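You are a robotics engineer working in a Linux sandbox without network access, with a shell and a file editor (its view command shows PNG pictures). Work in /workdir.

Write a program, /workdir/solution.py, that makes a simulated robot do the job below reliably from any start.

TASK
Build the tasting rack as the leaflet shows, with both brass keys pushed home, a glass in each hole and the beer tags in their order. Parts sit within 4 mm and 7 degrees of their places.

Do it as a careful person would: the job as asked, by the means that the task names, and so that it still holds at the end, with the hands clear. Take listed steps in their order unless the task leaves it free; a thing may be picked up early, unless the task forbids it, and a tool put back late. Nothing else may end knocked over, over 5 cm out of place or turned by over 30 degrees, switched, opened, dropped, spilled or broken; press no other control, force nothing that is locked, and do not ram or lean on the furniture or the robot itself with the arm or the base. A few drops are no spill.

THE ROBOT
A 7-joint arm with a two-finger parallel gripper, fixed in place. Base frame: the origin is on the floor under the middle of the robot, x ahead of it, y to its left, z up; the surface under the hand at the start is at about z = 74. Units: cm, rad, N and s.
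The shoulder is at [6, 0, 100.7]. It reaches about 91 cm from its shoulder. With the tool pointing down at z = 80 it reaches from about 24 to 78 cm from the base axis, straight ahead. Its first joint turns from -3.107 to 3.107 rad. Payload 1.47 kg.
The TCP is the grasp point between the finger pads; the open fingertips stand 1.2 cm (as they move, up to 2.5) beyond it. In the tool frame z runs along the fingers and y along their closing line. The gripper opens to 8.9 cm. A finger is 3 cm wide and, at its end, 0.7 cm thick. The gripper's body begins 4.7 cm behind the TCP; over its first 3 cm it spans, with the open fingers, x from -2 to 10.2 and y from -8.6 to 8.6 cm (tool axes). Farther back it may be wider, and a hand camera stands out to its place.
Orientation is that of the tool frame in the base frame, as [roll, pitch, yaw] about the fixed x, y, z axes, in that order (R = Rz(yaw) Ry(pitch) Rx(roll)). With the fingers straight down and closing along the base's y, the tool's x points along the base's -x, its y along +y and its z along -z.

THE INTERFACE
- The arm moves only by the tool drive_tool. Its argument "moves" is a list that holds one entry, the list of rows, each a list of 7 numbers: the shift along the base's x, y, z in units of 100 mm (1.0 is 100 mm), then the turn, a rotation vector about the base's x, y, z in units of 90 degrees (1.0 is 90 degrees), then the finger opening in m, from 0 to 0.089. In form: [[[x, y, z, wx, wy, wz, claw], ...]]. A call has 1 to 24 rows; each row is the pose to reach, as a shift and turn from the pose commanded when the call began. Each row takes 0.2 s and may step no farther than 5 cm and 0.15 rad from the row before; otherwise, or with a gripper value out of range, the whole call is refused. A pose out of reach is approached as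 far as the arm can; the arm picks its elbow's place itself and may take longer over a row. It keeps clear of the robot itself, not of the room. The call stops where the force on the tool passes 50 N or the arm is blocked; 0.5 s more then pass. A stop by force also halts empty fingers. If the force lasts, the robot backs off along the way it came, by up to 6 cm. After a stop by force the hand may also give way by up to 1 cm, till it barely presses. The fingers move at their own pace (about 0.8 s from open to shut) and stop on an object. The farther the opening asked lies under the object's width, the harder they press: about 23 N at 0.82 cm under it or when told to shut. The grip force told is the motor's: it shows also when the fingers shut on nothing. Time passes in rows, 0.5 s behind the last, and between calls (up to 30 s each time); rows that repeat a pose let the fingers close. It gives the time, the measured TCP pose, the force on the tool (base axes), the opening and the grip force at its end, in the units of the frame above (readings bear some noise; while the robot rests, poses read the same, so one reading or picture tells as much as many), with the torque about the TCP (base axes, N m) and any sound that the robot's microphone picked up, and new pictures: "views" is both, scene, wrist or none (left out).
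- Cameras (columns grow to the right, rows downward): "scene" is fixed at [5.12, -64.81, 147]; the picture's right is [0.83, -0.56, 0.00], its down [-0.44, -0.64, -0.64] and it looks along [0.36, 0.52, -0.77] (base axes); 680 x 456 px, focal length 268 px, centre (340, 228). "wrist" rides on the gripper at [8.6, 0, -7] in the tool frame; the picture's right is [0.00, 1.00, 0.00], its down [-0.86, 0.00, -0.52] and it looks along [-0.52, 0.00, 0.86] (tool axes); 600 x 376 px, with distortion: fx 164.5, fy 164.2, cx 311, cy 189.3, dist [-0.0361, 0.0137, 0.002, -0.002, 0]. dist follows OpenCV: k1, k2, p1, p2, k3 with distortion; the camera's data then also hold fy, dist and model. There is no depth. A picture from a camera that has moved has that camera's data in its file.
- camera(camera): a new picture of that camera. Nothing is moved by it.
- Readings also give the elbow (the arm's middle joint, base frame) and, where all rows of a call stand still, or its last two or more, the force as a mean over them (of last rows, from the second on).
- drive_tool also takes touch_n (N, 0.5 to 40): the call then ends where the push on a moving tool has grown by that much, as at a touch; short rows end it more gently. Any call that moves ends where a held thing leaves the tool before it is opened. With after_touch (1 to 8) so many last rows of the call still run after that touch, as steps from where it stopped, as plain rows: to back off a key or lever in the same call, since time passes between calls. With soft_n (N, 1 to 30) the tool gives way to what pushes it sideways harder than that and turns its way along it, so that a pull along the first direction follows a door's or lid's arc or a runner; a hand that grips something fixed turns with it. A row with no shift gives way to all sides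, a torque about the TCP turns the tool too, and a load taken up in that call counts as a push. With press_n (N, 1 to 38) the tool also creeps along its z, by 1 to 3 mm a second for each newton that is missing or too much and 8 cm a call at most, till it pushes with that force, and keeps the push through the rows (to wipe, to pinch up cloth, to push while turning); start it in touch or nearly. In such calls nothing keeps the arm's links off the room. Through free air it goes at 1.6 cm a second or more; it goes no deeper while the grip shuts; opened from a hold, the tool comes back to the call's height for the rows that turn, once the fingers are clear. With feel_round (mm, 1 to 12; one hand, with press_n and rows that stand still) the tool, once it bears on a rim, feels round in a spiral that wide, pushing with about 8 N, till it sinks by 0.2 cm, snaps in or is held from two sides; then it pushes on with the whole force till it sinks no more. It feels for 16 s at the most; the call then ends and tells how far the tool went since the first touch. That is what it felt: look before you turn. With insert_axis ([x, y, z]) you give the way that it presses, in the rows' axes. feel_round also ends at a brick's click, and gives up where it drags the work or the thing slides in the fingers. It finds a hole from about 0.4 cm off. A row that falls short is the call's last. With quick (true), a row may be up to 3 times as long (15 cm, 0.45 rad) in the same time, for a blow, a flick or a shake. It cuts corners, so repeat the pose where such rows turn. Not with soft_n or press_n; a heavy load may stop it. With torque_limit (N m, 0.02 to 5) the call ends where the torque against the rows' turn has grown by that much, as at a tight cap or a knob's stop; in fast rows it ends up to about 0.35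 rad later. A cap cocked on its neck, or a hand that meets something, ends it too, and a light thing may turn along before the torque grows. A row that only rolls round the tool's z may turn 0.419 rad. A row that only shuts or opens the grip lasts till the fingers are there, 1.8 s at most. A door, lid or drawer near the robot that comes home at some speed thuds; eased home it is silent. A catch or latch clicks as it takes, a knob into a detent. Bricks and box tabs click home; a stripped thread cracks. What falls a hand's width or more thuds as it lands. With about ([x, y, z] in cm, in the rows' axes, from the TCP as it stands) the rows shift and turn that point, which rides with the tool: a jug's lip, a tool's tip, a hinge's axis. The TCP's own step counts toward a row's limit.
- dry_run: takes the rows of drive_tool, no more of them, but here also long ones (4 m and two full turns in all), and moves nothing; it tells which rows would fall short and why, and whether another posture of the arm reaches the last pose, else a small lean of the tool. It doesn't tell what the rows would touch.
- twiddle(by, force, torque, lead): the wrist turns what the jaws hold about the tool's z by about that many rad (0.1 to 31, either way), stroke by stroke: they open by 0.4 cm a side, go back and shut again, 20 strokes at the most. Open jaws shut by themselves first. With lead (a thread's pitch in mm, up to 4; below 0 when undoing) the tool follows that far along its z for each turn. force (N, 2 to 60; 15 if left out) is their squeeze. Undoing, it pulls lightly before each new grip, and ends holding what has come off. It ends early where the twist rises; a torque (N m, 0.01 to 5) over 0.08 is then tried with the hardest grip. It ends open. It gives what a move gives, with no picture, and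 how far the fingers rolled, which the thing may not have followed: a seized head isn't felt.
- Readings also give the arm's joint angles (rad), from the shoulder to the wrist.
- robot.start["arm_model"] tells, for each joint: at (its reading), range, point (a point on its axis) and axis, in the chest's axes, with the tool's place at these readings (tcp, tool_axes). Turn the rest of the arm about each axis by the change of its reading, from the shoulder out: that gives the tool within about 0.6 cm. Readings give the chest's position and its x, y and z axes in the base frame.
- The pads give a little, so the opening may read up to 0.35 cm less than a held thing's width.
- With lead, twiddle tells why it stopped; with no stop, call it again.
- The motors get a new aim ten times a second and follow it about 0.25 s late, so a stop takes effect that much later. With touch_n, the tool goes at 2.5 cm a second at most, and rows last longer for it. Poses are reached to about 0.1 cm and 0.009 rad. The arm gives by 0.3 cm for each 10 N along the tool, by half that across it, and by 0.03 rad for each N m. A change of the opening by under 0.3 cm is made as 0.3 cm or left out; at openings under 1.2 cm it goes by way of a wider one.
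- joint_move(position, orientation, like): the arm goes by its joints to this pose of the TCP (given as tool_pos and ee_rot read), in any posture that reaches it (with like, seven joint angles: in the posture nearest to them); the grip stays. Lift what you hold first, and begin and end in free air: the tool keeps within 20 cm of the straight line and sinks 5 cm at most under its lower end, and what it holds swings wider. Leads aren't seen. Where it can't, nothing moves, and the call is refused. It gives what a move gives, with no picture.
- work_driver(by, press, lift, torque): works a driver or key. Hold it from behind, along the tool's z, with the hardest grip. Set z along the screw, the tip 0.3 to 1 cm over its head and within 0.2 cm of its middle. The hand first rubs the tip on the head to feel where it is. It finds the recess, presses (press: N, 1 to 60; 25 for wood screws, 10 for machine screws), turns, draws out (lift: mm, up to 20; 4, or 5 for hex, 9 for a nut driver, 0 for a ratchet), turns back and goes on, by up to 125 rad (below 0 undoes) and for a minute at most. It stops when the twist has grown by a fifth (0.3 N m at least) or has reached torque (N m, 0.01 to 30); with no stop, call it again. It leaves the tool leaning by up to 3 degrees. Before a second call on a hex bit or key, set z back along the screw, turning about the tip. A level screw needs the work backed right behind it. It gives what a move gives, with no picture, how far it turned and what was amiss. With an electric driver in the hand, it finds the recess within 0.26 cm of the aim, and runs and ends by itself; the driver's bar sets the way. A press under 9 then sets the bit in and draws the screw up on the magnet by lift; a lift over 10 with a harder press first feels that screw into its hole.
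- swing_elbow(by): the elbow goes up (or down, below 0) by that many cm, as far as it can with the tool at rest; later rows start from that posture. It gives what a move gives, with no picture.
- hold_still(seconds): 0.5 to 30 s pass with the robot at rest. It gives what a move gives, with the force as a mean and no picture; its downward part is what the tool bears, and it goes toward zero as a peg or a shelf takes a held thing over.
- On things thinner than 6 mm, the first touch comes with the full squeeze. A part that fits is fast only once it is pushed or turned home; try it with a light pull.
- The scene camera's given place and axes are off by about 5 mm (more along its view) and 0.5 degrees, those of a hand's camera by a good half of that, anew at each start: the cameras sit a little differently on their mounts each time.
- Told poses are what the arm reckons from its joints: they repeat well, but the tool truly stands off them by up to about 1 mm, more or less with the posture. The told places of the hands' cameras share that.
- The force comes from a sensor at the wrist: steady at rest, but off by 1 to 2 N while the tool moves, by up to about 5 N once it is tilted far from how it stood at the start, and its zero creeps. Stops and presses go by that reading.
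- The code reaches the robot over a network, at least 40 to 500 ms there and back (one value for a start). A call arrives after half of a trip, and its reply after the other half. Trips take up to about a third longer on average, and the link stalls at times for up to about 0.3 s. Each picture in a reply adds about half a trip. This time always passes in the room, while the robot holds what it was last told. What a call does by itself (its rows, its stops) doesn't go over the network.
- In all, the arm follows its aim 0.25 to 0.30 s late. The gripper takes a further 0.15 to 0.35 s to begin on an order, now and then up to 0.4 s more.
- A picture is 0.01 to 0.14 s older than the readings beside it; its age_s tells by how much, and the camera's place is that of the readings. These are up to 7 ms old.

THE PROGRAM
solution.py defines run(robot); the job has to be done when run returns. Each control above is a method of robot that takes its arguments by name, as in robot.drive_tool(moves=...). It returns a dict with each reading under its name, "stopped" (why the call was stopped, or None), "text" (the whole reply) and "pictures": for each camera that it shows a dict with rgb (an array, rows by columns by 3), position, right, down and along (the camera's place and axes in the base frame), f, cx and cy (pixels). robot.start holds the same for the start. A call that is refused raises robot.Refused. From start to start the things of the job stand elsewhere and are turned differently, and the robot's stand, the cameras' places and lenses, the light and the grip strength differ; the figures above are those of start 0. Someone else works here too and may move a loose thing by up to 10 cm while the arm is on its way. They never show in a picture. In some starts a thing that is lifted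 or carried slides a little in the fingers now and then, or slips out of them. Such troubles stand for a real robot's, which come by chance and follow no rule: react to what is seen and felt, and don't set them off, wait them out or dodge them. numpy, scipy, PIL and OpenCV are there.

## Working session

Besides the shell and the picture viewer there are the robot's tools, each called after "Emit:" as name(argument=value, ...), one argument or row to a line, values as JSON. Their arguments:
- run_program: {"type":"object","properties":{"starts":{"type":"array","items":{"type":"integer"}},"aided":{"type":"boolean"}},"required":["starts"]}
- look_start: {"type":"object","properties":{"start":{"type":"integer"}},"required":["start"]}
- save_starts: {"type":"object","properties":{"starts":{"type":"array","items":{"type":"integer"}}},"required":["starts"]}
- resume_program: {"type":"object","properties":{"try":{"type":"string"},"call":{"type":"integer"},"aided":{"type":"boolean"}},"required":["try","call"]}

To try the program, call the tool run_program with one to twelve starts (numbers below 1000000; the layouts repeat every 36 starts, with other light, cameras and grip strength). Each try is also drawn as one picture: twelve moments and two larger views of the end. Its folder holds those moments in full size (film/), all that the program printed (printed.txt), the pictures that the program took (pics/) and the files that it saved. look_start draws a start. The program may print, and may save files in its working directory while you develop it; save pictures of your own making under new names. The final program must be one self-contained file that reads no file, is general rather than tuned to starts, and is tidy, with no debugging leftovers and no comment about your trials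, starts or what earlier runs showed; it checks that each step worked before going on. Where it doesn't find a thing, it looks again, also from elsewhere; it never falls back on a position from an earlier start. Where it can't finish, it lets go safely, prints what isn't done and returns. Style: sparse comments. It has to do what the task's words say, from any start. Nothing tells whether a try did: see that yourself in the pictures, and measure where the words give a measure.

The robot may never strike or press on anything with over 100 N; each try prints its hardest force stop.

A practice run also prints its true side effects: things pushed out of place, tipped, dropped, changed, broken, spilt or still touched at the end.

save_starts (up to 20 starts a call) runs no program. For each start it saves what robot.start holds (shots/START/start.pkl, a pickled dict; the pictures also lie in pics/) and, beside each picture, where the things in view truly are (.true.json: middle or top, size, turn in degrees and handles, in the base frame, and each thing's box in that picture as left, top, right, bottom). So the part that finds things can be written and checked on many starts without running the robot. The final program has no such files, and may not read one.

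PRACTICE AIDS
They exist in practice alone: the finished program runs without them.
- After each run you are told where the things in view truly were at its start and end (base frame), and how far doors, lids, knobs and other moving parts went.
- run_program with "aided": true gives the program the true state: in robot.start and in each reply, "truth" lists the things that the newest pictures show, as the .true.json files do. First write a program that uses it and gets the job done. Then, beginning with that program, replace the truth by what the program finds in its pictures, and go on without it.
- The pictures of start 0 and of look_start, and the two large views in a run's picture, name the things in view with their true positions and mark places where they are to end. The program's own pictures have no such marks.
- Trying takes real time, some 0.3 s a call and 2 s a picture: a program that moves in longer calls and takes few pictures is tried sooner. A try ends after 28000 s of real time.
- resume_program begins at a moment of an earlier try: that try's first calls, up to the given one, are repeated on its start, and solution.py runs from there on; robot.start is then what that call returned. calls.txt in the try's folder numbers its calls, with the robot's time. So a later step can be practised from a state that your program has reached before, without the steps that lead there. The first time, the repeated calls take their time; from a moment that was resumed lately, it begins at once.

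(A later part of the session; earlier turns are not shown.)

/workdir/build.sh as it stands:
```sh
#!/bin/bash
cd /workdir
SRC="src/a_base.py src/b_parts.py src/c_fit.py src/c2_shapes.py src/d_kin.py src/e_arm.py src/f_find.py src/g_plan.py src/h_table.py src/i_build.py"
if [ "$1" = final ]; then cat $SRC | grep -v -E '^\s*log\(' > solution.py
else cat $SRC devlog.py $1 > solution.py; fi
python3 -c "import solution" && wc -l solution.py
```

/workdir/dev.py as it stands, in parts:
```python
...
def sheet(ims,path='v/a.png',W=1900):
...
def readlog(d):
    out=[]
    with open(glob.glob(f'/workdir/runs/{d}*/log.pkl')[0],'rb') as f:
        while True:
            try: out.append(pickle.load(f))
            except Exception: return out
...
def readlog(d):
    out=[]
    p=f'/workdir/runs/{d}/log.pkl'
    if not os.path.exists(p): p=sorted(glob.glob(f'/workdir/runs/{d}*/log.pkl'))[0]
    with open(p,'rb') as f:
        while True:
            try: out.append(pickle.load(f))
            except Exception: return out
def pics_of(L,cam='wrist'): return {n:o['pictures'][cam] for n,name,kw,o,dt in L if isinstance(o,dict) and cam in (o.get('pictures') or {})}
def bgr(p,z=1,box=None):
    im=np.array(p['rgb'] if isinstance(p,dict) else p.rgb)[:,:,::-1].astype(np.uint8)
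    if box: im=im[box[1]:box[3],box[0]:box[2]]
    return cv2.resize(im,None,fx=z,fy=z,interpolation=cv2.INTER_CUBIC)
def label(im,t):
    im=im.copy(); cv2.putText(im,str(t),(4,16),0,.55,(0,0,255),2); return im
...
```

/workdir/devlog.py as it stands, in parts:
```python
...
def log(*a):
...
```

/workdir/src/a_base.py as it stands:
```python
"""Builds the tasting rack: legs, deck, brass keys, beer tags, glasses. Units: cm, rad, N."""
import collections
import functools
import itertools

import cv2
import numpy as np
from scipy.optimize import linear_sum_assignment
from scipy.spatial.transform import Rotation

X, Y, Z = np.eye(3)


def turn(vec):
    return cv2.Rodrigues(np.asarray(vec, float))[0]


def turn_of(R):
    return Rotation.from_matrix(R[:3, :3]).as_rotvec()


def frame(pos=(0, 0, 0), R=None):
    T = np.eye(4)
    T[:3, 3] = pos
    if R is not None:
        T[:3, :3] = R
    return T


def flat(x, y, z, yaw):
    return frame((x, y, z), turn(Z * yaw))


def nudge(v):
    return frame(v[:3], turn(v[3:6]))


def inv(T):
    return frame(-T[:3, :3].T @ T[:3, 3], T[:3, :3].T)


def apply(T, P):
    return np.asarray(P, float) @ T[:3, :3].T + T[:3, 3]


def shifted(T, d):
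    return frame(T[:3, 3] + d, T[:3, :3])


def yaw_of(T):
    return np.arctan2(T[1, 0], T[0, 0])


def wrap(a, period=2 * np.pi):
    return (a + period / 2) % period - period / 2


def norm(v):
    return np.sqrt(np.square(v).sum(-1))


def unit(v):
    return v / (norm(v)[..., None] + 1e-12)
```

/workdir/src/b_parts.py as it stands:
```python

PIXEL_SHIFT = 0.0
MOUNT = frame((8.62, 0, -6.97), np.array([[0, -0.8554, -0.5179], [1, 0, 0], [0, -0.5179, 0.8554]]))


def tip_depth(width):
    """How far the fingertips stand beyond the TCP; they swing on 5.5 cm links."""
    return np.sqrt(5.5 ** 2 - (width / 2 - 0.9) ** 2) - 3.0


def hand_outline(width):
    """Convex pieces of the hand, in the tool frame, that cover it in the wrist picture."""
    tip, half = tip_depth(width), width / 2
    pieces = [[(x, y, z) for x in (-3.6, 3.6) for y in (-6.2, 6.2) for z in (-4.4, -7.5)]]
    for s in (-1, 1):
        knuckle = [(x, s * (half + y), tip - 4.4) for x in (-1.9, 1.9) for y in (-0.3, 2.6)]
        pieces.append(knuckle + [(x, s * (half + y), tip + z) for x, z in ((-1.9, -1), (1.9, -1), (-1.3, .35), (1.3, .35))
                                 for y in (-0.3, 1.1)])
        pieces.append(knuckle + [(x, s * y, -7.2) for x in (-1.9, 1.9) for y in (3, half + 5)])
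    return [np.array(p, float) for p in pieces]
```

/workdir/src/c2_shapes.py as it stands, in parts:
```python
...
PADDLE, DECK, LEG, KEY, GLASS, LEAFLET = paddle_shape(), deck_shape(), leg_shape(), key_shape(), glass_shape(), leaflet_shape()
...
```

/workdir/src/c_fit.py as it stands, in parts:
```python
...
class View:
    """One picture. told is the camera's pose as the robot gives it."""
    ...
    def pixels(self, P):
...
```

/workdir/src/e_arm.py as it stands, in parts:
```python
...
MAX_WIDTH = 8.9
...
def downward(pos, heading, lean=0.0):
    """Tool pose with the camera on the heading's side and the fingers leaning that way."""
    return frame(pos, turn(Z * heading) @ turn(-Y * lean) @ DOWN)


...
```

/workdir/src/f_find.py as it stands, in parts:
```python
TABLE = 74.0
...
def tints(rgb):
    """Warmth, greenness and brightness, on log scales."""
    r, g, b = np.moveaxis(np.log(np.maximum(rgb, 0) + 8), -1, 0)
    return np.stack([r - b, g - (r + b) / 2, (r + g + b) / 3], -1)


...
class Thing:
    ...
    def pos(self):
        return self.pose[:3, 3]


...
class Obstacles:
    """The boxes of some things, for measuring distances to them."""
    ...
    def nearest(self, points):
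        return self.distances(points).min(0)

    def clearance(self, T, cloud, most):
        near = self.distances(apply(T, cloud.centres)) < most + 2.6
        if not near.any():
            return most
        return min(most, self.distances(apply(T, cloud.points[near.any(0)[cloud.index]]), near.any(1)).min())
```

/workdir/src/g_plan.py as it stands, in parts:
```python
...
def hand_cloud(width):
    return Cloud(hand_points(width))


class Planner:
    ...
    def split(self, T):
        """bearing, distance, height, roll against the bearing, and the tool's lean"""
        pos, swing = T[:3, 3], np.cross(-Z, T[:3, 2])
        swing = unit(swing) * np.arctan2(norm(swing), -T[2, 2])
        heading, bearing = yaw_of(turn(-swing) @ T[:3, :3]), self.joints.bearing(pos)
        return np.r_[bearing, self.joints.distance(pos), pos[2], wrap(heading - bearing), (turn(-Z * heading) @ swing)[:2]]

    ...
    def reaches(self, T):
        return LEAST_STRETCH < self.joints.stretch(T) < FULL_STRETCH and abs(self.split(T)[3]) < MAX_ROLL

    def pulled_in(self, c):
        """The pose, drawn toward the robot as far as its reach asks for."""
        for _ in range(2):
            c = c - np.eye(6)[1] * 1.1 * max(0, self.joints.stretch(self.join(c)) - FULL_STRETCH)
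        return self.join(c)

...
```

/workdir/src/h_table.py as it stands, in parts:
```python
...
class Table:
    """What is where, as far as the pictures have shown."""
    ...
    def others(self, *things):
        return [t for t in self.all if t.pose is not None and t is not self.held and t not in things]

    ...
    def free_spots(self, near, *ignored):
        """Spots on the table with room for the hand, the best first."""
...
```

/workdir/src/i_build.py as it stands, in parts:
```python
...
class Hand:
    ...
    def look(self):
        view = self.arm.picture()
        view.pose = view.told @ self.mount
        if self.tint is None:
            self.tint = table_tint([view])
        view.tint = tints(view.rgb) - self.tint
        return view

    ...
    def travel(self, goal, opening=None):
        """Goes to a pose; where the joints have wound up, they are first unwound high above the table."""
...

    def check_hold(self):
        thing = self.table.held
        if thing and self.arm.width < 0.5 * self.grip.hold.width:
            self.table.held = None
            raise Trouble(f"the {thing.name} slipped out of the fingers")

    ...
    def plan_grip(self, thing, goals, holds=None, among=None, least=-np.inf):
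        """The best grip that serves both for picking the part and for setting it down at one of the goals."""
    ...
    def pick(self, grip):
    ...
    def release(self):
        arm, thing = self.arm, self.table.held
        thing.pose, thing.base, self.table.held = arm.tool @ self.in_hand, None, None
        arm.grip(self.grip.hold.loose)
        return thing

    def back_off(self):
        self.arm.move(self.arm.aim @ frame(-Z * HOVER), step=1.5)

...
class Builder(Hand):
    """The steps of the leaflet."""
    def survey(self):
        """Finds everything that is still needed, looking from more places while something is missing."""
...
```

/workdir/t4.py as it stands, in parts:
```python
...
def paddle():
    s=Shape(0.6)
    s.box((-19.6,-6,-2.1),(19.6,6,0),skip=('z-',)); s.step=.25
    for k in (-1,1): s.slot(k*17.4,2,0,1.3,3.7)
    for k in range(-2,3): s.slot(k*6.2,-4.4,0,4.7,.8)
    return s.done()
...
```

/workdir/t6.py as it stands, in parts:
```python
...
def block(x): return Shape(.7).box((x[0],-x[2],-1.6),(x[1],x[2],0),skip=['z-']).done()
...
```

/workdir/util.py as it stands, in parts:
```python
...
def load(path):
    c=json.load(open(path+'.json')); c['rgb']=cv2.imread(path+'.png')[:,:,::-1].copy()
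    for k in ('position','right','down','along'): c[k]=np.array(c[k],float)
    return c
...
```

```bash
cd /workdir && python3 show.py 012_start47 20 36 leg,paddle | cut -c1-330; python3 - <<'E'
exec(open('/workdir/dev.py').read())
for r,n in (('012_start46',32),('012_start47',30),('012_start42',46)):
    L=readlog(r)
    print(L[n][3]['text'][-900:]); print()
E
```

```text
20 drive 1  t48 [58.09, 38.17, 86.47] [-3.135, 0.0, -0.335] F [0.2, -0.3, 0.8] w 3.2   
21 drive 9 {'touch_n': 6} t51 [58.11, 38.15, 82.41] [-3.136, 0.002, -0.335] F [-0.1, -0.1, 0.2] w 3.2   
22 drive 1  t52 [58.11, 38.14, 82.44] [-3.136, 0.002, -0.335] F [-0.2, -0.1, 0.6] w 1.2   
23 drive 4  t54 [58.02, 38.14, 84.44] [-3.136, 0.002, -0.335] F [0.1, -0.2, -0.6] w 1.2  ['leg [58.0, 38.2, 80.9] y-109 t0'] 
24 drive 12  t57 [49.57, 20.13, 85.78] [-3.138, 0.0, 0.007] F [0.0, -0.1, 0.0] w 1.2  ['leg [49.6, 20.1, 81.2] y-90 t1'] 
25 cam ['leg [49.6, 20.1, 81.1] y-90 t1']
26 drive 2  t58 [49.56, 20.17, 84.92] [-3.138, 0.002, 0.016] F [-0.6, -0.1, 0.0] w 1.2  ['leg [49.6, 20.2, 80.3] y-89 t1'] 
27 drive 10 {'touch_n': 4} t60 [49.58, 20.16, 84.04] [-3.138, 0.0, 0.014] F [-0.7, -0.7, 0.1] w 1.2 stopped in row 5: the force on the tool changed by as much as was asked; the commanded pos ['leg [49.6, 20.2, 79.4] y-89 t1'] 
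28 drive 4 {'press_n': 8, 'feel_round': 3} t77 [49.65, 20.0, 83.85] [-3.13, -0.011, -0.009] F [-0.4, 2.2, 5.3] w 1.2  ['leg [49.7, 20.1, 79.4] y-90 t1'] 
29 drive 6 {'touch_n': 4} t78 [49.63, 19.99, 83.86] [-3.128, -0.009, -0.007] F [-0.2, -0.1, 0.4] w 1.2 stopped in row 2: the force on the tool changed by as much as was asked; the commanded pos ['leg [49.6, 20.1, 79.4] y-90 t1'] 
30 drive 5  t80 [49.69, 19.96, 85.95] [-3.128, -0.009, -0.007] F [0.3, -0.1, -0.3] w 1.2  ['leg [49.7, 20.1, 81.5] y-90 t1'] 
31 drive 14  t83 [26.97, 33.04, 83.92] [-3.138, 0.003, 1.049] F [0.1, -0.3, -0.1] w 1.2  ['leg [26.9, 33.0, 79.5] y-30 t1'] 
32 drive 13 {'touch_n': 3} t86 [26.98, 33.12, 82.82] [-3.138, 0.003, 1.049] F [-0.1, -0.5, 0.5] w 1.2 stopped in row 8: the force on the tool changed by as much as was asked; the commanded pos ['leg [26.9, 33.1, 78.4] y-30 t1'] 
33 drive 1  t87 [26.98, 33.11, 82.82] [-3.138, 0.003, 1.049] F [-0.2, -0.2, -0.2] w 2.44  ['leg [26.8, 33.0, 78.3] y-30 t0'] 
34 drive 4  t88 [26.99, 33.03, 87.3] [-3.138, 0.002, 1.049] F [0.1, -0.2, -0.1] w 2.44   
35 drive 16  t92 [48.62, 41.45, 86.94] [-3.14, 0.0, -0.326] F [0.1, -0.2, 0.1] w 3.24   
36 cam 
time_s: 87.4
tool_pos: [33.56, 45.84, 83.92]
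ee_rot: [-3.134, -0.014, 0.846]
wrist_force: [-0.7, 1.8, 4.3]
mean force: [-0.16, -0.65, 7.38]
torque: [0.14, 0.02, -0.02]
gripper_width: 1.22
grip_force: 28.5
joint angles: [0.663, 0.387, 0.393, 1.962, -0.194, 0.813, 0.314]
elbow: [17.0, 11.22, 126.01]
joints allow a turn about the tool's z of: [2.967, -3.84]
the tool went since the first touch: [0.16, -0.09, -0.13]
chest position: [-0.01, -0.01, 100.69]
chest axes: [[1.0, 0.0, 0.0001], [0.0, 1.0, 0.0], [-0.0001, 0.0, 1.0]]

time_s: 79.8
tool_pos: [49.69, 19.96, 85.95]
ee_rot: [-3.128, -0.009, -0.007]
wrist_force: [0.3, -0.1, -0.3]
torque: [0.01, 0.05, 0.01]
gripper_width: 1.2
grip_force: 27.8
joint angles: [0.403, 0.168, 0.023, 2.171, 0.007, 0.789, 0.428]
elbow: [15.2, 4.09, 128.71]
joints allow a turn about the tool's z of: [2.618, -3.491]
chest position: [-0.01, 0.01, 100.7]
chest axes: [[1.0, 0.0, 0.0], [0.0, 1.0, 0.0], [0.0, 0.0, 1.0]]

time_s: 107.7
tool_pos: [65.36, 25.89, 86.76]
ee_rot: [-3.138, -0.003, 0.896]
wrist_force: [-0.3, 0.8, 0.1]
torque: [-0.11, -0.05, 0.0]
gripper_width: 1.19
grip_force: 21.6
joint angles: [0.173, 0.733, 0.347, 1.319, -0.25, 1.129, -0.353]
elbow: [28.61, 5.78, 119.19]
joints allow a turn about the tool's z of: [3.665, -2.967]
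chest position: [-0.0, 0.0, 100.71]
chest axes: [[1.0, 0.0, 0.0], [0.0, 1.0, 0.0], [0.0, 0.0, 1.0]]
```

```bash
cd /workdir && cat runs/012_start46/notes.txt | head -40 | cut -c1-220; python3 - <<'E'
exec(open('/workdir/dev.py').read())
L=readlog('012_start46')
for t in L[29][3]['truth']: print(t)
P=pics_of(L)
sheet([label(bgr(P[29],3),29)],'v/a.png')
E
```

```text
2 fit paddle [0.055 0.272 0.    0.    0.    0.001] 0.957 359
3 travel 6 [  0.199  54.    106.      0.      0.     -0.45 ] [ 0.117 -0.12   0.08   2.072  0.016  0.738 -0.003] None
5 travel 7 [ -0.101  42.    106.      0.      0.     -0.1  ] [-0.028 -0.286 -0.059  2.094 -0.023  1.236  0.019] None
7 travel 11 [  0.699  38.    106.      0.      0.     -0.3  ] [ 0.393 -0.602  0.246  2.391  0.185  1.044 -0.152] None
9 travel 10 [  1.299  48.    106.      0.     -0.     -0.35 ] [ 0.66  -0.316  0.567  2.155  0.246  0.915 -0.183] None
10 calibrate [ 0.203  0.463  0.137  0.     0.003 -0.004 -0.    -0.035 -0.754  0.005] 0.994
10 fit paddle [-0.001  0.    -0.     0.     0.     0.   ] 0.993 1869
10 fit deck [-0.303  0.104  0.    -0.    -0.     0.017] 0.985 1025
10 fit leaflet [ 0.088 -0.029 -0.     0.     0.    -0.   ] 0.976 320
11 elbow [ 0.66  -0.316  0.567  2.157  0.246  0.915 -0.183] None (np.float64(0.018826917184403855), np.float64(0.0023866084867317813))
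13 travel 25 [ 0.698 44.941 91.    -1.9    0.     0.   ] [0.112 0.    0.586 2.213 0.003 0.93  1.892] None
15 elbow [0.112 0.    0.586 2.213 0.003 0.93  1.892] None (np.float64(0.05885890383740369), np.float64(0.0023956381569662224))
16 travel 17 [ 0.698 44.941 91.     0.     0.     0.   ] [ 0.131  0.002  0.569  2.21   0.002  0.93  -0.002] None
18 elbow [0.131 0.002 0.569 2.21  0.002 0.929 0.   ] None (np.float64(0.019691189712676326), np.float64(0.0020543039591994668))
19 travel 17 [ 0.698 44.941 91.     1.9    0.     0.   ] [ 0.147  0.002  0.553  2.211 -0.002  0.93  -1.901] None
20 calibrate [ 0.174  0.406  0.164 -0.001  0.004 -0.004 -0.006  0.012  0.003  0.    -0.01   0.001  0.001] 0.99
20 fit leaflet [-0.01 -0.03 -0.    0.    0.   -0.  ] 0.951 312
20 fit block [-0.284  0.215 -0.     0.     0.     0.029] 0.861 410
20 tags [3 0 4 1 2] [np.float64(2.6385358666261802), np.float64(0.3949838957735931)]
20 loose [0.974 0.95  0.948 0.946 0.914 0.219 0.215 0.205] [0.769 0.744]
20 pick leg [23.686 66.122 75.6  ] 2.9 [ 1.309 68.454 82.492 -0.81   0.     0.   ]
21 elbow [ 0.147  0.002  0.553  2.211 -0.002  0.93  -1.899] None (np.float64(0.04446852653402914), np.float64(0.002226919279035543))
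22 travel 18 [ 1.309 68.454 86.992 -0.81   0.     0.   ] [ 1.127  0.911  0.344  1.    -0.281  1.274  0.929] None
23 fit block [ 0.029 -0.008 -0.018  0.     0.    -0.001] 0.971 470
23 fit leg [-0.039 -0.034  0.     0.    -0.    -0.   ] 1.0 90
26 grip 1.22 [0.1 0.1 0.2]
27 lift 1.22 [-0.2  0.1 -0.4] None
28 travel 12 [ 1.032 53.343 85.836 -0.188  0.    -0.   ] [ 0.668  0.358  0.398  1.934 -0.182  0.887  0.316] None
29 inhand leg [-0.006  0.029  0.005  0.001 -0.001  0.   ] 0.832 79
29 fit paddle [0.051 0.024 0.002 0.    0.    0.001] 0.997 300
31 left [0.048 0.057 1.023] [0.  0.4 0.4] stopped in row 6: the force on
32 feel [0.228 0.027 0.893] [-0.7  1.8  4.3]  the tool's z of: [2.967, -3.84]
the tool went since the first touch: [0.16, -0.09, -0.13]
chest position: [-0.01, -0.01, 100.69]
chest axes: [[1.0, 0.0, 0.0001], [0.0, 1.0, 0.0], [-0.0001, 0.0, 1.0]]
34 TROUBLE the leg does not go in None
35 travel 15 [ 1.673 49.271 83.947 -0.102 -0.001 -0.001] [ 1.012  0.316  0.691  2.117 -0.284  0.81   0.328] None
38 pick leg [14.94  61.326 75.582] 2.889 [ 1.426 61.981 82.474 -0.927  0.     0.   ]
39 elbow [ 0.99   0.265  0.717  2.098 -0.234  0.869  0.291] None (np.float64(0.33050573045558657), np.float64(0.024642011655060123))
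40 travel 12 [ 1.426 61.981 86.974 -0.927  0.     0.   ] [ 1.107  0.639  0.419  1.485 -0.271  1.091  1.1  ] None
{'name': 'flight paddle', 'centre': [47.5, 30.6, 75.1], 'size': [45.8, 12.0, 2.1], 'yaw': -42.0, 'tilt': 0, 'foot_top_z': [74.0, 76.1]}
{'name': 'rack leg', 'centre': [15.0, 61.4, 78.9], 'size': [1.2, 5.6, 8.6], 'yaw': -61.0, 'tilt': 0, 'foot_top_z': [74.5, 83.2]}
{'name': 'brass key', 'centre': [69.2, 10.2, 74.9], 'size': [3.5, 1.4, 1.9], 'yaw': -82.0, 'tilt': 0, 'foot_top_z': [74.0, 75.9]}
{'name': 'rack leg', 'centre': [33.4, 45.8, 82.3], 'size': [1.2, 5.6, 8.6], 'yaw': -42.0, 'tilt': 0, 'foot_top_z': [77.9, 86.6]}
{'name': 'brass key', 'centre': [33.9, 15.8, 74.9], 'size': [3.5, 1.4, 1.9], 'yaw': 4.0, 'tilt': 0, 'foot_top_z': [74.0, 75.9]}
{'name': 'glass deck', 'centre': [35.7, 25.1, 74.6], 'size': [39.6, 6.0, 1.2], 'yaw': -44.0, 'tilt': 0, 'foot_top_z': [74.0, 75.2]}
{'name': 'flight glass', 'centre': [54.1, 3.0, 78.8], 'size': [5.2, 5.2, 9.5], 'yaw': -156.0, 'tilt': 0, 'foot_top_z': [74.0, 83.5]}
{'name': 'pilsner tag', 'centre': [26.4, 59.6, 76.6], 'size': [4.6, 0.7, 4.2], 'yaw': -61.0, 'tilt': 0, 'foot_top_z': [74.5, 78.7]}
{'name': 'flight glass', 'centre': [59.5, -9.5, 78.8], 'size': [5.2, 5.2, 9.5], 'yaw': -62.0, 'tilt': 0, 'foot_top_z': [74.0, 83.5]}
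{'name': 'wheat tag', 'centre': [15.3, 53.6, 76.6], 'size': [4.6, 0.7, 4.2], 'yaw': -61.0, 'tilt': 0, 'foot_top_z': [74.5, 78.7]}
{'name': 'flight glass', 'centre': [76.8, 16.1, 78.8], 'size': [5.2, 5.2, 9.5], 'yaw': 38.0, 'tilt': 0, 'foot_top_z': [74.0, 83.5]}
{'name': 'pale ale tag', 'centre': [30.1, 61.6, 76.6], 'size': [4.6, 0.7, 4.2], 'yaw': -61.0, 'tilt': 0, 'foot_top_z': [74.5, 78.7]}
{'name': 'flight glass', 'centre': [85.9, 22.5, 78.8], 'size': [5.2, 5.2, 9.5], 'yaw': 68.0, 'tilt': 0, 'foot_top_z': [74.0, 83.5]}
{'name': 'amber tag', 'centre': [19.0, 55.6, 76.6], 'size': [4.6, 0.7, 4.2], 'yaw': -61.0, 'tilt': 0, 'foot_top_z': [74.5, 78.7]}
{'name': 'flight glass', 'centre': [75.6, 2.3, 78.8], 'size': [5.2, 5.2, 9.5], 'yaw': -95.0, 'tilt': 0, 'foot_top_z': [74.0, 83.5]}
{'name': 'stout tag', 'centre': [22.7, 57.6, 76.6], 'size': [4.6, 0.7, 4.2], 'yaw': -61.0, 'tilt': 0, 'foot_top_z': [74.5, 78.7]}
```

View /workdir/v/a.png

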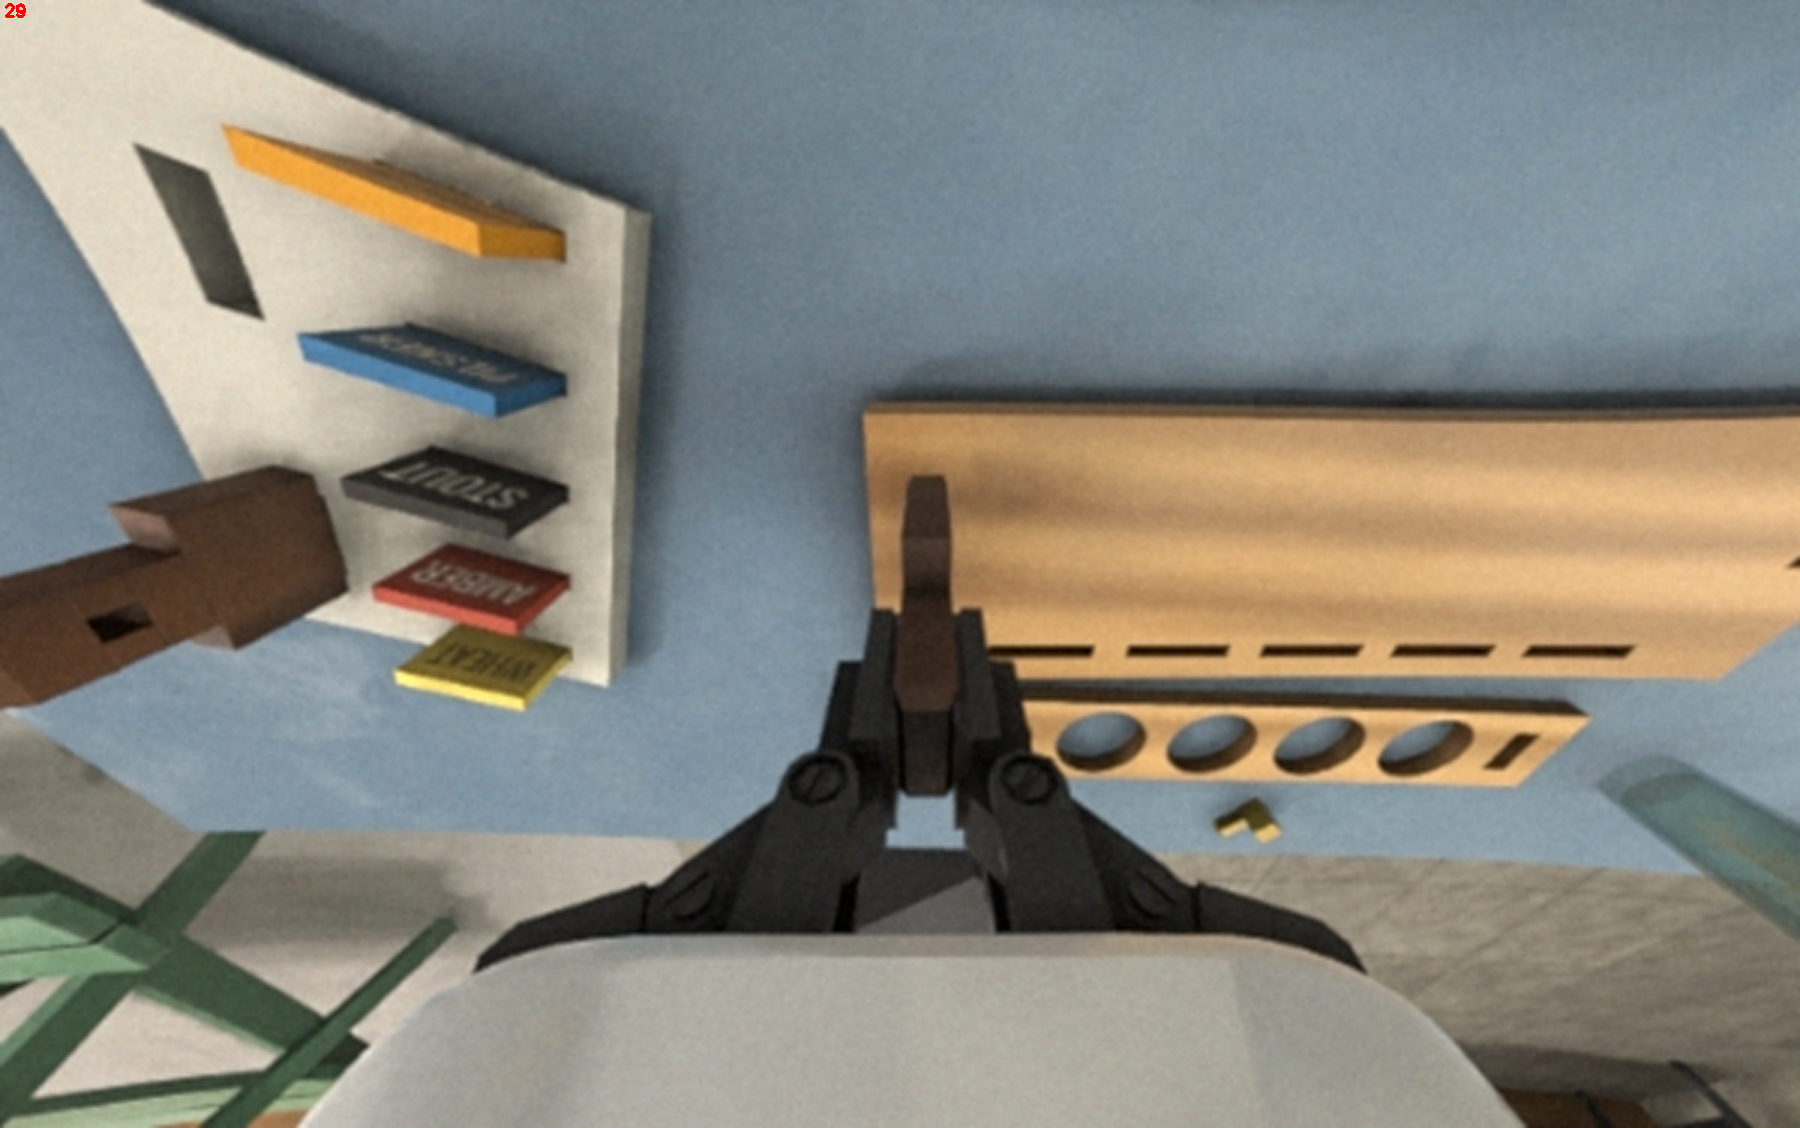

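```bash
cd /workdir && python3 - <<'E'
import re
p='src/i_build.py'; s=open(p).read()
s=s.replace('''    def check_hold(self):''','''    def look_round(self, spot):
        """Close views of a spot from several sides."""
        planner, things, views = self.planner, Obstacles(self.table.others()), []
        bearing = planner.joints.bearing(spot)
        for roll, out in ((-2.3, 8), (-1.1, 10), (0, -5), (1.1, 10), (2.3, 8)):
            T = downward((*spot[:2], TABLE + 17), bearing + roll) @ frame(X * out)
            for back in (0, 4, 8, 12):
                pose = planner.pulled_in(planner.split(T) + (0, -back, back / 2, 0, 0, 0))
                if planner.reaches(pose) and things.clearance(pose, hand_cloud(MAX_WIDTH), 3) > 2.5:
                    self.travel(pose, MAX_WIDTH)
                    views.append(self.look())
                    break
        return views

    def check_hold(self):''')
open(p,'w').write(s)
E
cat > x_drop.py <<'E'


def _run(robot):
    import copy
    b = Builder(robot); table, arm = b.table, b.arm
    rng = np.random.default_rng(int(abs(robot.start["tool_pos"][0]) * 100))
    b.survey()
    order = [table.keys[0], table.legs[0], table.tags[0], table.tags[1], table.tags[2], table.keys[1], table.tags[3], table.legs[1], table.tags[4], table.deck, table.glasses[0], table.glasses[1]]
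    for k, thing in enumerate(order):
        try:
            where = rng.choice(["free", "block", "paddle", "own"], p=[.3, .2, .3, .2])
            if thing.shape is GLASS: where = "free"
            if thing.shape is DECK: where = "paddle"
            if where == "free": spot = table.free_spots(thing.pos, thing)[rng.integers(3)]
            elif where == "block": spot = apply(table.block.pose, (rng.uniform(-7, 3), rng.uniform(-9, 9), 0))
            elif where == "paddle": spot = apply(table.paddle.pose, (rng.uniform(-18, 18) * (.3 if thing.shape is DECK else 1), rng.uniform(-7, 7), 0))
            else: spot = thing.pos + rng.uniform(-3, 3, 3) * (1, 1, 0)
            grip = b.plan_grip(thing, [thing.pose])
            if grip is None: continue
            b.pick(grip)
            things = Obstacles(table.others())
            tilt = (.1 if thing.shape is DECK else .4 if thing.shape is not GLASS else .25 * (k - 10) + .05) * unit(rng.normal(size=3) * (1, 1, 0))
            R = turn(tilt + Z * rng.uniform(-.4, .4)) @ thing.pose[:3, :3]
            for h in np.arange(rng.uniform(2, 6), 25):
                pose = frame((*spot[:2], TABLE + h), R); T = pose @ inv(b.in_hand)
                if things.nearest(apply(pose, thing.shape.skin)).min() > 2 and things.clearance(T, hand_cloud(MAX_WIDTH), 3) > 2 and apply(pose, thing.shape.skin)[:, 2].min() > TABLE + 2: break
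            b.travel(b.planner.pulled_in(b.planner.split(T)))
            b.release(); spot = thing.pos.copy(); dropped = thing.pose; thing.pose = None
            b.back_off()
            views = b.look_round(spot)
            truth = [t for t in arm.robot.r.camera(camera="scene").get("truth", [])]
            log("dump", "drop", thing.name, table.all.index(thing), dropped, [(t.name, t.pose, t.base and t.base.name) for t in table.all],
                [(v.rgb.astype(np.uint8), v.told, v.pose) for v in views], b.tint, truth, where)
            log("drop", thing.name, where, spot, len(views))
        except Trouble as t:
            log("TROUBLE", t)
            if table.held: b.release()
            thing.pose = None
            b.back_off()
E
./build.sh x_drop.py
```

```text
1527 solution.py
```

Emit:
run_program(
  starts=[0,2,9,18],
  aided=true,
)

```text
start 0: the program crashed; ended at 457 s after 268 calls; force stops 0; side effects: none; picture: runs/013_start0/film.png
truly, at the start (base frame, cm): flight paddle middle [46.3, 2.3, 75.1], turned -88.0 degrees; rack leg middle [45.8, 49.1, 78.9], turned -113.0 degrees; brass key middle [58.2, -7.0, 74.9], turned 56.0 degrees; rack leg middle [55.0, 45.2, 78.9], turned -113.0 degrees; brass key middle [35.6, -21.8, 74.9], turned 105.0 degrees; glass deck middle [30.3, 11.6, 74.6], turned -91.0 degrees; flight glass middle [46.2, -38.6, 78.8], turned -157.0 degrees; pilsner tag middle [51.6, 39.0, 76.6], turned -113.0 degrees; flight glass middle [26.7, -28.9, 78.8], turned 7.0 degrees; wheat tag middle [40.0, 43.9, 76.6], turned -113.0 degrees; flight glass middle [48.3, -28.6, 78.8], turned -18.0 degrees; pale ale tag middle [55.4, 37.4, 76.6], turned -113.0 degrees; flight glass middle [69.9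, -29.8, 78.8], turned -89.0 degrees; amber tag middle [43.8, 42.3, 76.6], turned -113.0 degrees; flight glass middle [61.2, -25.0, 78.8], turned 139.0 degrees; stout tag middle [47.7, 40.7, 76.6], turned -113.0 degrees
truly, at the end (base frame, cm): flight paddle middle [46.3, 2.3, 75.1], turned -88.0 degrees; rack leg middle [43.4, 50.0, 76.2], turned -85.0 degrees; brass key middle [64.0, -3.6, 74.7], turned -85.0 degrees; rack leg middle [35.3, 62.8, 74.6], turned -165.0 degrees; brass key middle [24.9, -44.2, 74.9], turned 169.0 degrees; glass deck middle [44.7, 2.5, 76.7], turned -94.0 degrees; flight glass middle [46.2, -38.6, 78.8], turned -157.0 degrees; pilsner tag middle [45.2, 30.0, 76.3], turned -121.0 degrees; flight glass middle [26.7, -28.9, 78.8], turned 7.0 degrees; wheat tag middle [39.0, 40.8, 77.9], turned 33.0 degrees; flight glass middle [48.3, -28.6, 78.8], turned -18.0 degrees; pale ale tag middle [47.4, 46.5, 75.9], turned 150.0 degrees; flight glass middle [47.7, -49.2, 76.3], turned -37.0 degrees; amber tag middle [55.2, 8.6, 74.3], turned 128.0 degrees; flight glass middle [61.2, -25.0, 78.8], turned 139.0 degrees; stout tag middle [44.9, 44.6, 76.4], turned -120.0 degrees
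Traceback (most recent call last):
  File "solution.py", line 1488, in run
    _run(robot)
    ~~~~^^^^^^^
  File "solution.py", line 1508, in _run
    b.pick(grip)
    ~~~~~~^^^^^^
  File "solution.py", line 1122, in pick
    self.watch_glasses(view)
    ~~~~~~~~~~~~~~~~~~^^^^^^
  File "solution.py", line 1104, in watch_glasses
    rim = apply(glass.pose, GLASS.P)
  File "solution.py", line 43, in apply
    return np.asarray(P, float) @ T[:3, :3].T + T[:3, 3]
                                  ~^^^^^^^^
TypeError: 'NoneType' object is not subscriptable

start 2: the program crashed; ended at 510 s after 272 calls; force stops 0; side effects: none; picture: runs/013_start2/film.png
truly, at the start (base frame, cm): flight paddle middle [55.0, 24.3, 75.1], turned 140.0 degrees; rack leg middle [27.6, 49.3, 78.9], turned -48.0 degrees; brass key middle [85.9, 13.0, 74.9], turned 15.0 degrees; rack leg middle [35.1, 56.0, 78.9], turned -48.0 degrees; brass key middle [74.4, -7.7, 74.9], turned -100.0 degrees; glass deck middle [32.5, 28.0, 74.6], turned -45.0 degrees; flight glass middle [34.2, 13.8, 78.8], turned 15.0 degrees; pilsner tag middle [39.2, 50.3, 76.6], turned -48.0 degrees; flight glass middle [64.4, -6.8, 78.8], turned 103.0 degrees; wheat tag middle [29.8, 41.9, 76.6], turned -48.0 degrees; flight glass middle [69.6, -15.3, 78.8], turned 140.0 degrees; pale ale tag middle [42.3, 53.1, 76.6], turned -48.0 degrees; flight glass middle [88.1, -0.1, 78.8], turned -17.0 degrees; amber tag middle [32.9, 44.7, 76.6], turned -48.0 degrees; flight glass middle [77.5, 3.1, 78.8], turned 63.0 degrees; stout tag middle [36.0, 47.5, 76.6], turned -48.0 degrees
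truly, at the end (base frame, cm): flight paddle middle [55.0, 24.3, 75.1], turned 140.0 degrees; rack leg middle [10.5, 51.3, 76.8], turned -34.0 degrees; brass key middle [47.6, 0.1, 74.9], turned 11.0 degrees; rack leg middle [23.3, 67.1, 76.8], turned -47.0 degrees; brass key middle [46.5, 2.7, 74.7], turned 32.0 degrees; glass deck middle [49.6, 20.5, 76.6], turned -68.0 degrees; pilsner tag middle [60.0, 6.7, 74.3], turned -108.0 degrees; flight glass middle [64.4, -6.8, 78.8], turned 103.0 degrees; wheat tag middle [67.5, 18.6, 78.2], turned -42.0 degrees; flight glass middle [69.6, -15.3, 78.8], turned 140.0 degrees; pale ale tag middle [70.3, 10.0, 76.4], turned -37.0 degrees; flight glass middle [88.1, -0.1, 78.8], turned -17.0 degrees; amber tag middle [14.4, 58.0, 74.3], turned -55.0 degrees; flight glass middle [77.5, 3.1, 78.8], turned 63.0 degrees; stout tag middle [58.5, 14.9, 78.2], turned -28.0 degrees; leaflet middle [74.3, 46.1, 87.3], turned -46.0 degrees
Traceback (most recent call last):
  File "solution.py", line 1488, in run
    _run(robot)
    ~~~~^^^^^^^
  File "solution.py", line 1508, in _run
    b.pick(grip)
    ~~~~~~^^^^^^
  File "solution.py", line 1122, in pick
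    self.watch_glasses(view)
    ~~~~~~~~~~~~~~~~~~^^^^^^
  File "solution.py", line 1104, in watch_glasses
    rim = apply(glass.pose, GLASS.P)
  File "solution.py", line 43, in apply
    return np.asarray(P, float) @ T[:3, :3].T + T[:3, 3]
                                  ~^^^^^^^^
TypeError: 'NoneType' object is not subscriptable

start 9: the program crashed; ended at 466 s after 224 calls; force stops 0; side effects: none; picture: runs/013_start9/film.png
truly, at the start (base frame, cm): flight paddle middle [50.8, 35.9, 75.1], turned -43.0 degrees; rack leg middle [15.5, 60.4, 78.9], turned -43.0 degrees; brass key middle [39.8, 30.4, 74.9], turned -175.0 degrees; rack leg middle [22.4, 67.7, 78.9], turned -43.0 degrees; brass key middle [68.7, 32.4, 74.9], turned 126.0 degrees; glass deck middle [21.8, 32.6, 74.6], turned -37.0 degrees; flight glass middle [57.1, -2.7, 78.8], turned -45.0 degrees; pilsner tag middle [26.9, 62.3, 76.6], turned -43.0 degrees; flight glass middle [73.6, 12.1, 78.8], turned -92.0 degrees; wheat tag middle [18.3, 53.1, 76.6], turned -43.0 degrees; flight glass middle [73.5, -7.3, 78.8], turned 45.0 degrees; pale ale tag middle [29.8, 65.4, 76.6], turned -43.0 degrees; flight glass middle [58.8, 7.0, 78.8], turned 121.0 degrees; amber tag middle [21.1, 56.2, 76.6], turned -43.0 degrees; flight glass middle [66.4, 1.5, 78.8], turned 126.0 degrees; stout tag middle [24.0, 59.3, 76.6], turned -43.0 degrees
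truly, at the end (base frame, cm): flight paddle middle [50.8, 35.9, 75.1], turned -43.0 degrees; rack leg middle [34.3, 57.8, 78.3], turned -109.0 degrees; brass key middle [40.0, 43.4, 76.8], turned -159.0 degrees; rack leg middle [19.9, 62.2, 78.4], turned -23.0 degrees; brass key middle [22.7, 62.4, 76.3], turned -143.0 degrees; glass deck middle [54.1, 37.1, 77.5], turned -28.0 degrees; flight glass middle [57.1, -2.7, 78.8], turned -45.0 degrees; pilsner tag middle [27.1, 62.5, 76.6], turned -43.0 degrees; flight glass middle [39.0, 10.4, 76.3], turned -50.0 degrees; wheat tag middle [52.8, 30.5, 76.4], turned -63.0 degrees; flight glass middle [73.5, -7.3, 78.8], turned 45.0 degrees; pale ale tag middle [53.0, 37.9, 76.4], turned -56.0 degrees; flight glass middle [58.8, 7.0, 78.8], turned 121.0 degrees; amber tag middle [58.1, 30.2, 76.4], turned -62.0 degrees; flight glass middle [66.4, 1.5, 78.8], turned 126.0 degrees; stout tag middle [23.9, 59.1, 76.6], turned -43.0 degrees
Traceback (most recent call last):
  File "solution.py", line 1488, in run
    _run(robot)
    ~~~~^^^^^^^
  File "solution.py", line 1508, in _run
    b.pick(grip)
    ~~~~~~^^^^^^
  File "solution.py", line 1122, in pick
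    self.watch_glasses(view)
    ~~~~~~~~~~~~~~~~~~^^^^^^
  File "solution.py", line 1104, in watch_glasses
    rim = apply(glass.pose, GLASS.P)
  File "solution.py", line 43, in apply
    return np.asarray(P, float) @ T[:3, :3].T + T[:3, 3]
                                  ~^^^^^^^^
TypeError: 'NoneType' object is not subscriptable

start 18: the program crashed; ended at 378 s after 219 calls; force stops 0; side effects: flight tag0 on the floor; picture: runs/013_start18/film.png
truly, at the start (base frame, cm): flight paddle middle [47.8, 39.8, 75.1], turned 128.0 degrees; rack leg middle [11.1, 62.0, 78.9], turned -48.0 degrees; brass key middle [69.3, 20.6, 74.9], turned -73.0 degrees; rack leg middle [18.5, 68.7, 78.9], turned -48.0 degrees; brass key middle [88.2, 16.5, 74.9], turned -161.0 degrees; glass deck middle [31.2, 31.9, 74.6], turned 127.0 degrees; flight glass middle [76.7, 24.9, 78.8], turned -35.0 degrees; pilsner tag middle [22.6, 63.0, 76.6], turned -48.0 degrees; flight glass middle [83.3, 20.5, 78.8], turned -123.0 degrees; wheat tag middle [13.3, 54.5, 76.6], turned -48.0 degrees; flight glass middle [73.1, 14.2, 78.8], turned 56.0 degrees; pale ale tag middle [25.7, 65.8, 76.6], turned -48.0 degrees; flight glass middle [58.1, 6.6, 78.8], turned -119.0 degrees; amber tag middle [16.4, 57.4, 76.6], turned -48.0 degrees; flight glass middle [65.5, 0.2, 78.8], turned -21.0 degrees; stout tag middle [19.5, 60.2, 76.6], turned -48.0 degrees
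truly, at the end (base frame, cm): flight paddle middle [47.8, 39.8, 75.1], turned 128.0 degrees; rack leg middle [10.4, 68.7, 75.4], turned 132.0 degrees; brass key middle [69.3, 20.6, 74.9], turned -73.0 degrees; brass key middle [88.2, 16.5, 74.9], turned -161.0 degrees; glass deck middle [55.8, 37.2, 76.7], turned 133.0 degrees; flight glass middle [50.5, 13.6, 76.3], turned -89.0 degrees; flight glass middle [83.3, 20.5, 78.8], turned -123.0 degrees; wheat tag middle [13.6, 55.6, 77.7], turned -43.0 degrees; flight glass middle [73.1, 14.2, 78.8], turned 56.0 degrees; pale ale tag middle [53.2, 31.2, 76.8], turned -6.0 degrees; flight glass middle [58.1, 6.6, 78.8], turned -119.0 degrees; amber tag middle [17.5, 55.5, 77.9], turned -142.0 degrees; flight glass middle [65.5, 0.2, 78.8], turned -21.0 degrees; stout tag middle [48.3, 30.6, 76.4], turned -47.0 degrees; leaflet middle [68.0, 57.2, 87.3], turned -43.0 degrees
Traceback (most recent call last):
  File "solution.py", line 1488, in run
    _run(robot)
    ~~~~^^^^^^^
  File "solution.py", line 1508, in _run
    b.pick(grip)
    ~~~~~~^^^^^^
  File "solution.py", line 1122, in pick
    self.watch_glasses(view)
    ~~~~~~~~~~~~~~~~~~^^^^^^
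  File "solution.py", line 1104, in watch_glasses
    rim = apply(glass.pose, GLASS.P)
  File "solution.py", line 43, in apply
    return np.asarray(P, float) @ T[:3, :3].T + T[:3, 3]
                                  ~^^^^^^^^
TypeError: 'NoneType' object is not subscriptable
```

```bash
cd /workdir
cat >> dev.py <<'E'
def dumps(run):
    out=[]
    with open(f'/workdir/runs/{run}/dumps.pkl','rb') as f:
        while True:
            try: out.append(pickle.load(f))
            except Exception: return out
def drops(run):
    base=next(iter(pics_of(readlog(run)).values())); out=[]; L={n:o for n,_,_,o,_ in readlog(run)}
    for n,kind,*d in dumps(run):
        if kind!='drop': continue
        name,idx,dropped,state,V,tint,truth,where=d; W=[]
        for rgb,told,pose in V:
            v=View(dict(base,rgb=rgb),8.89); v.told,v.pose=told,pose; v.tint=tints(v.rgb)-tint; W.append(v)
        table=Table()
        for t,(nm,pose,bs) in zip(table.all,state): t.pose=pose; t.base={'paddle':table.paddle,'block':table.block}.get(bs)
        tn={'key':'brass key','leg':'rack leg','deck':'glass deck','glass':'flight glass'}.get(name,name)
        c=[t for t in L[n]['truth'] if t['name']==tn]
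        out.append((name,table,table.all[idx],dropped,W,min(c,key=lambda t:norm(np.array(t['centre'][:2])-dropped[:2,3])) if c else None,where))
    return out
E
python3 - <<'E'
exec(open('/workdir/dev.py').read())
ims=[]
for r in (0,2,9,18):
    for k,(name,table,thing,dropped,V,t,where) in enumerate(drops(f'013_start{r}')):
        print(r,k,name,where,len(V),t and (t['centre'],t['tilt'],round(norm(np.array(t['centre'][:2])-dropped[:2,3]),1)))
        if t is None: continue
        v=V[1]; uv=v.pixels(apply(inv(v.pose),[t['centre']]))[0].astype(int)
        im=cv2.copyMakeBorder(bgr(v),100,100,100,100,0)[uv[1]+55:uv[1]+145,uv[0]+55:uv[0]+145]
        if im.shape[:2]==(90,90): ims.append(label(cv2.resize(im,None,fx=2.3,fy=2.3,interpolation=cv2.INTER_CUBIC),f'{r}.{k}'))
sheet(ims,W=1900)
E
```

```text
0 0 key free 5 ([24.9, -44.2, 74.9], 0, np.float64(1.3))
0 1 leg block 5 ([42.7, 48.9, 77.8], 66, np.float64(4.3))
0 2 pilsner tag own 5 ([45.2, 30.0, 76.3], 90, np.float64(9.4))
0 3 wheat tag own 5 ([39.0, 40.8, 77.9], 90, np.float64(3.9))
0 4 pale ale tag block 5 ([47.4, 46.5, 75.9], 90, np.float64(2.7))
0 5 key own 5 ([64.0, -3.6, 74.7], 90, np.float64(7.2))
0 6 amber tag paddle 5 ([55.2, 8.6, 74.3], 90, np.float64(6.0))
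0 7 leg free 5 ([35.3, 62.8, 74.6], 90, np.float64(7.9))
0 8 stout tag block 5 ([44.9, 44.6, 76.4], 90, np.float64(2.4))
0 9 deck paddle 5 ([44.7, 2.5, 76.7], 0, np.float64(0.2))
0 10 glass free 5 ([47.7, -49.2, 76.3], 86, np.float64(6.9))
2 0 key free 5 ([46.5, 2.7, 74.7], 90, np.float64(4.8))
2 1 leg free 5 ([10.5, 51.3, 76.8], 90, np.float64(7.8))
2 2 pilsner tag paddle 5 ([60.0, 6.7, 74.3], 90, np.float64(4.0))
2 3 wheat tag paddle 5 ([67.5, 18.6, 78.2], 0, np.float64(0.7))
2 4 pale ale tag paddle 5 ([70.3, 10.0, 76.4], 90, np.float64(2.1))
2 5 key free 5 ([47.6, 0.1, 74.9], 0, np.float64(3.5))
2 6 amber tag free 5 ([14.4, 58.0, 74.3], 90, np.float64(3.5))
2 7 leg free 5 ([23.3, 67.1, 76.8], 90, np.float64(6.7))
2 8 stout tag paddle 5 ([58.5, 14.9, 78.2], 0, np.float64(0.3))
2 9 deck paddle 5 ([49.6, 20.5, 76.6], 10, np.float64(0.1))
2 10 glass free 5 ([32.8, 15.3, 2.3], 86, np.float64(3.3))
9 0 key block 5 ([22.7, 62.4, 76.3], 90, np.float64(6.2))
9 1 leg block 5 ([22.4, 67.7, 78.9], 0, np.float64(7.2))
9 2 wheat tag paddle 5 ([53.9, 31.4, 76.4], 90, np.float64(2.6))
9 3 pale ale tag paddle 5 ([53.0, 37.9, 76.4], 90, np.float64(2.2))
9 4 key paddle 5 ([40.0, 43.4, 76.8], 90, np.float64(1.9))
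9 5 amber tag paddle 5 ([59.3, 31.3, 76.8], 80, np.float64(2.3))
9 6 leg own 5 ([19.9, 62.2, 78.4], 90, np.float64(7.3))
9 7 deck paddle 5 ([54.1, 37.1, 77.5], 4, np.float64(1.1))
9 8 glass free 5 ([39.0, 10.4, 76.3], 86, np.float64(7.6))
18 0 leg own 5 ([13.8, 65.2, 79.7], 62, np.float64(4.1))
18 1 pilsner tag block 5 ([-12.4, 61.0, 2.1], 180, np.float64(29.2))
18 2 wheat tag own 5 ([13.6, 55.6, 77.7], 0, np.float64(1.9))
18 3 pale ale tag paddle 5 ([43.6, 42.4, 78.2], 0, np.float64(0.7))
18 4 amber tag own 5 ([17.5, 55.5, 77.9], 90, np.float64(5.8))
18 5 leg free 5 ([-3.6, 70.4, 78.3], 0, np.float64(0.5))
18 6 stout tag paddle 5 ([48.3, 30.7, 76.4], 90, np.float64(2.6))
18 7 deck paddle 5 ([55.8, 37.2, 76.7], 0, np.float64(0.8))
18 8 glass free 5 ([50.5, 13.6, 76.3], 86, np.float64(6.5))
```

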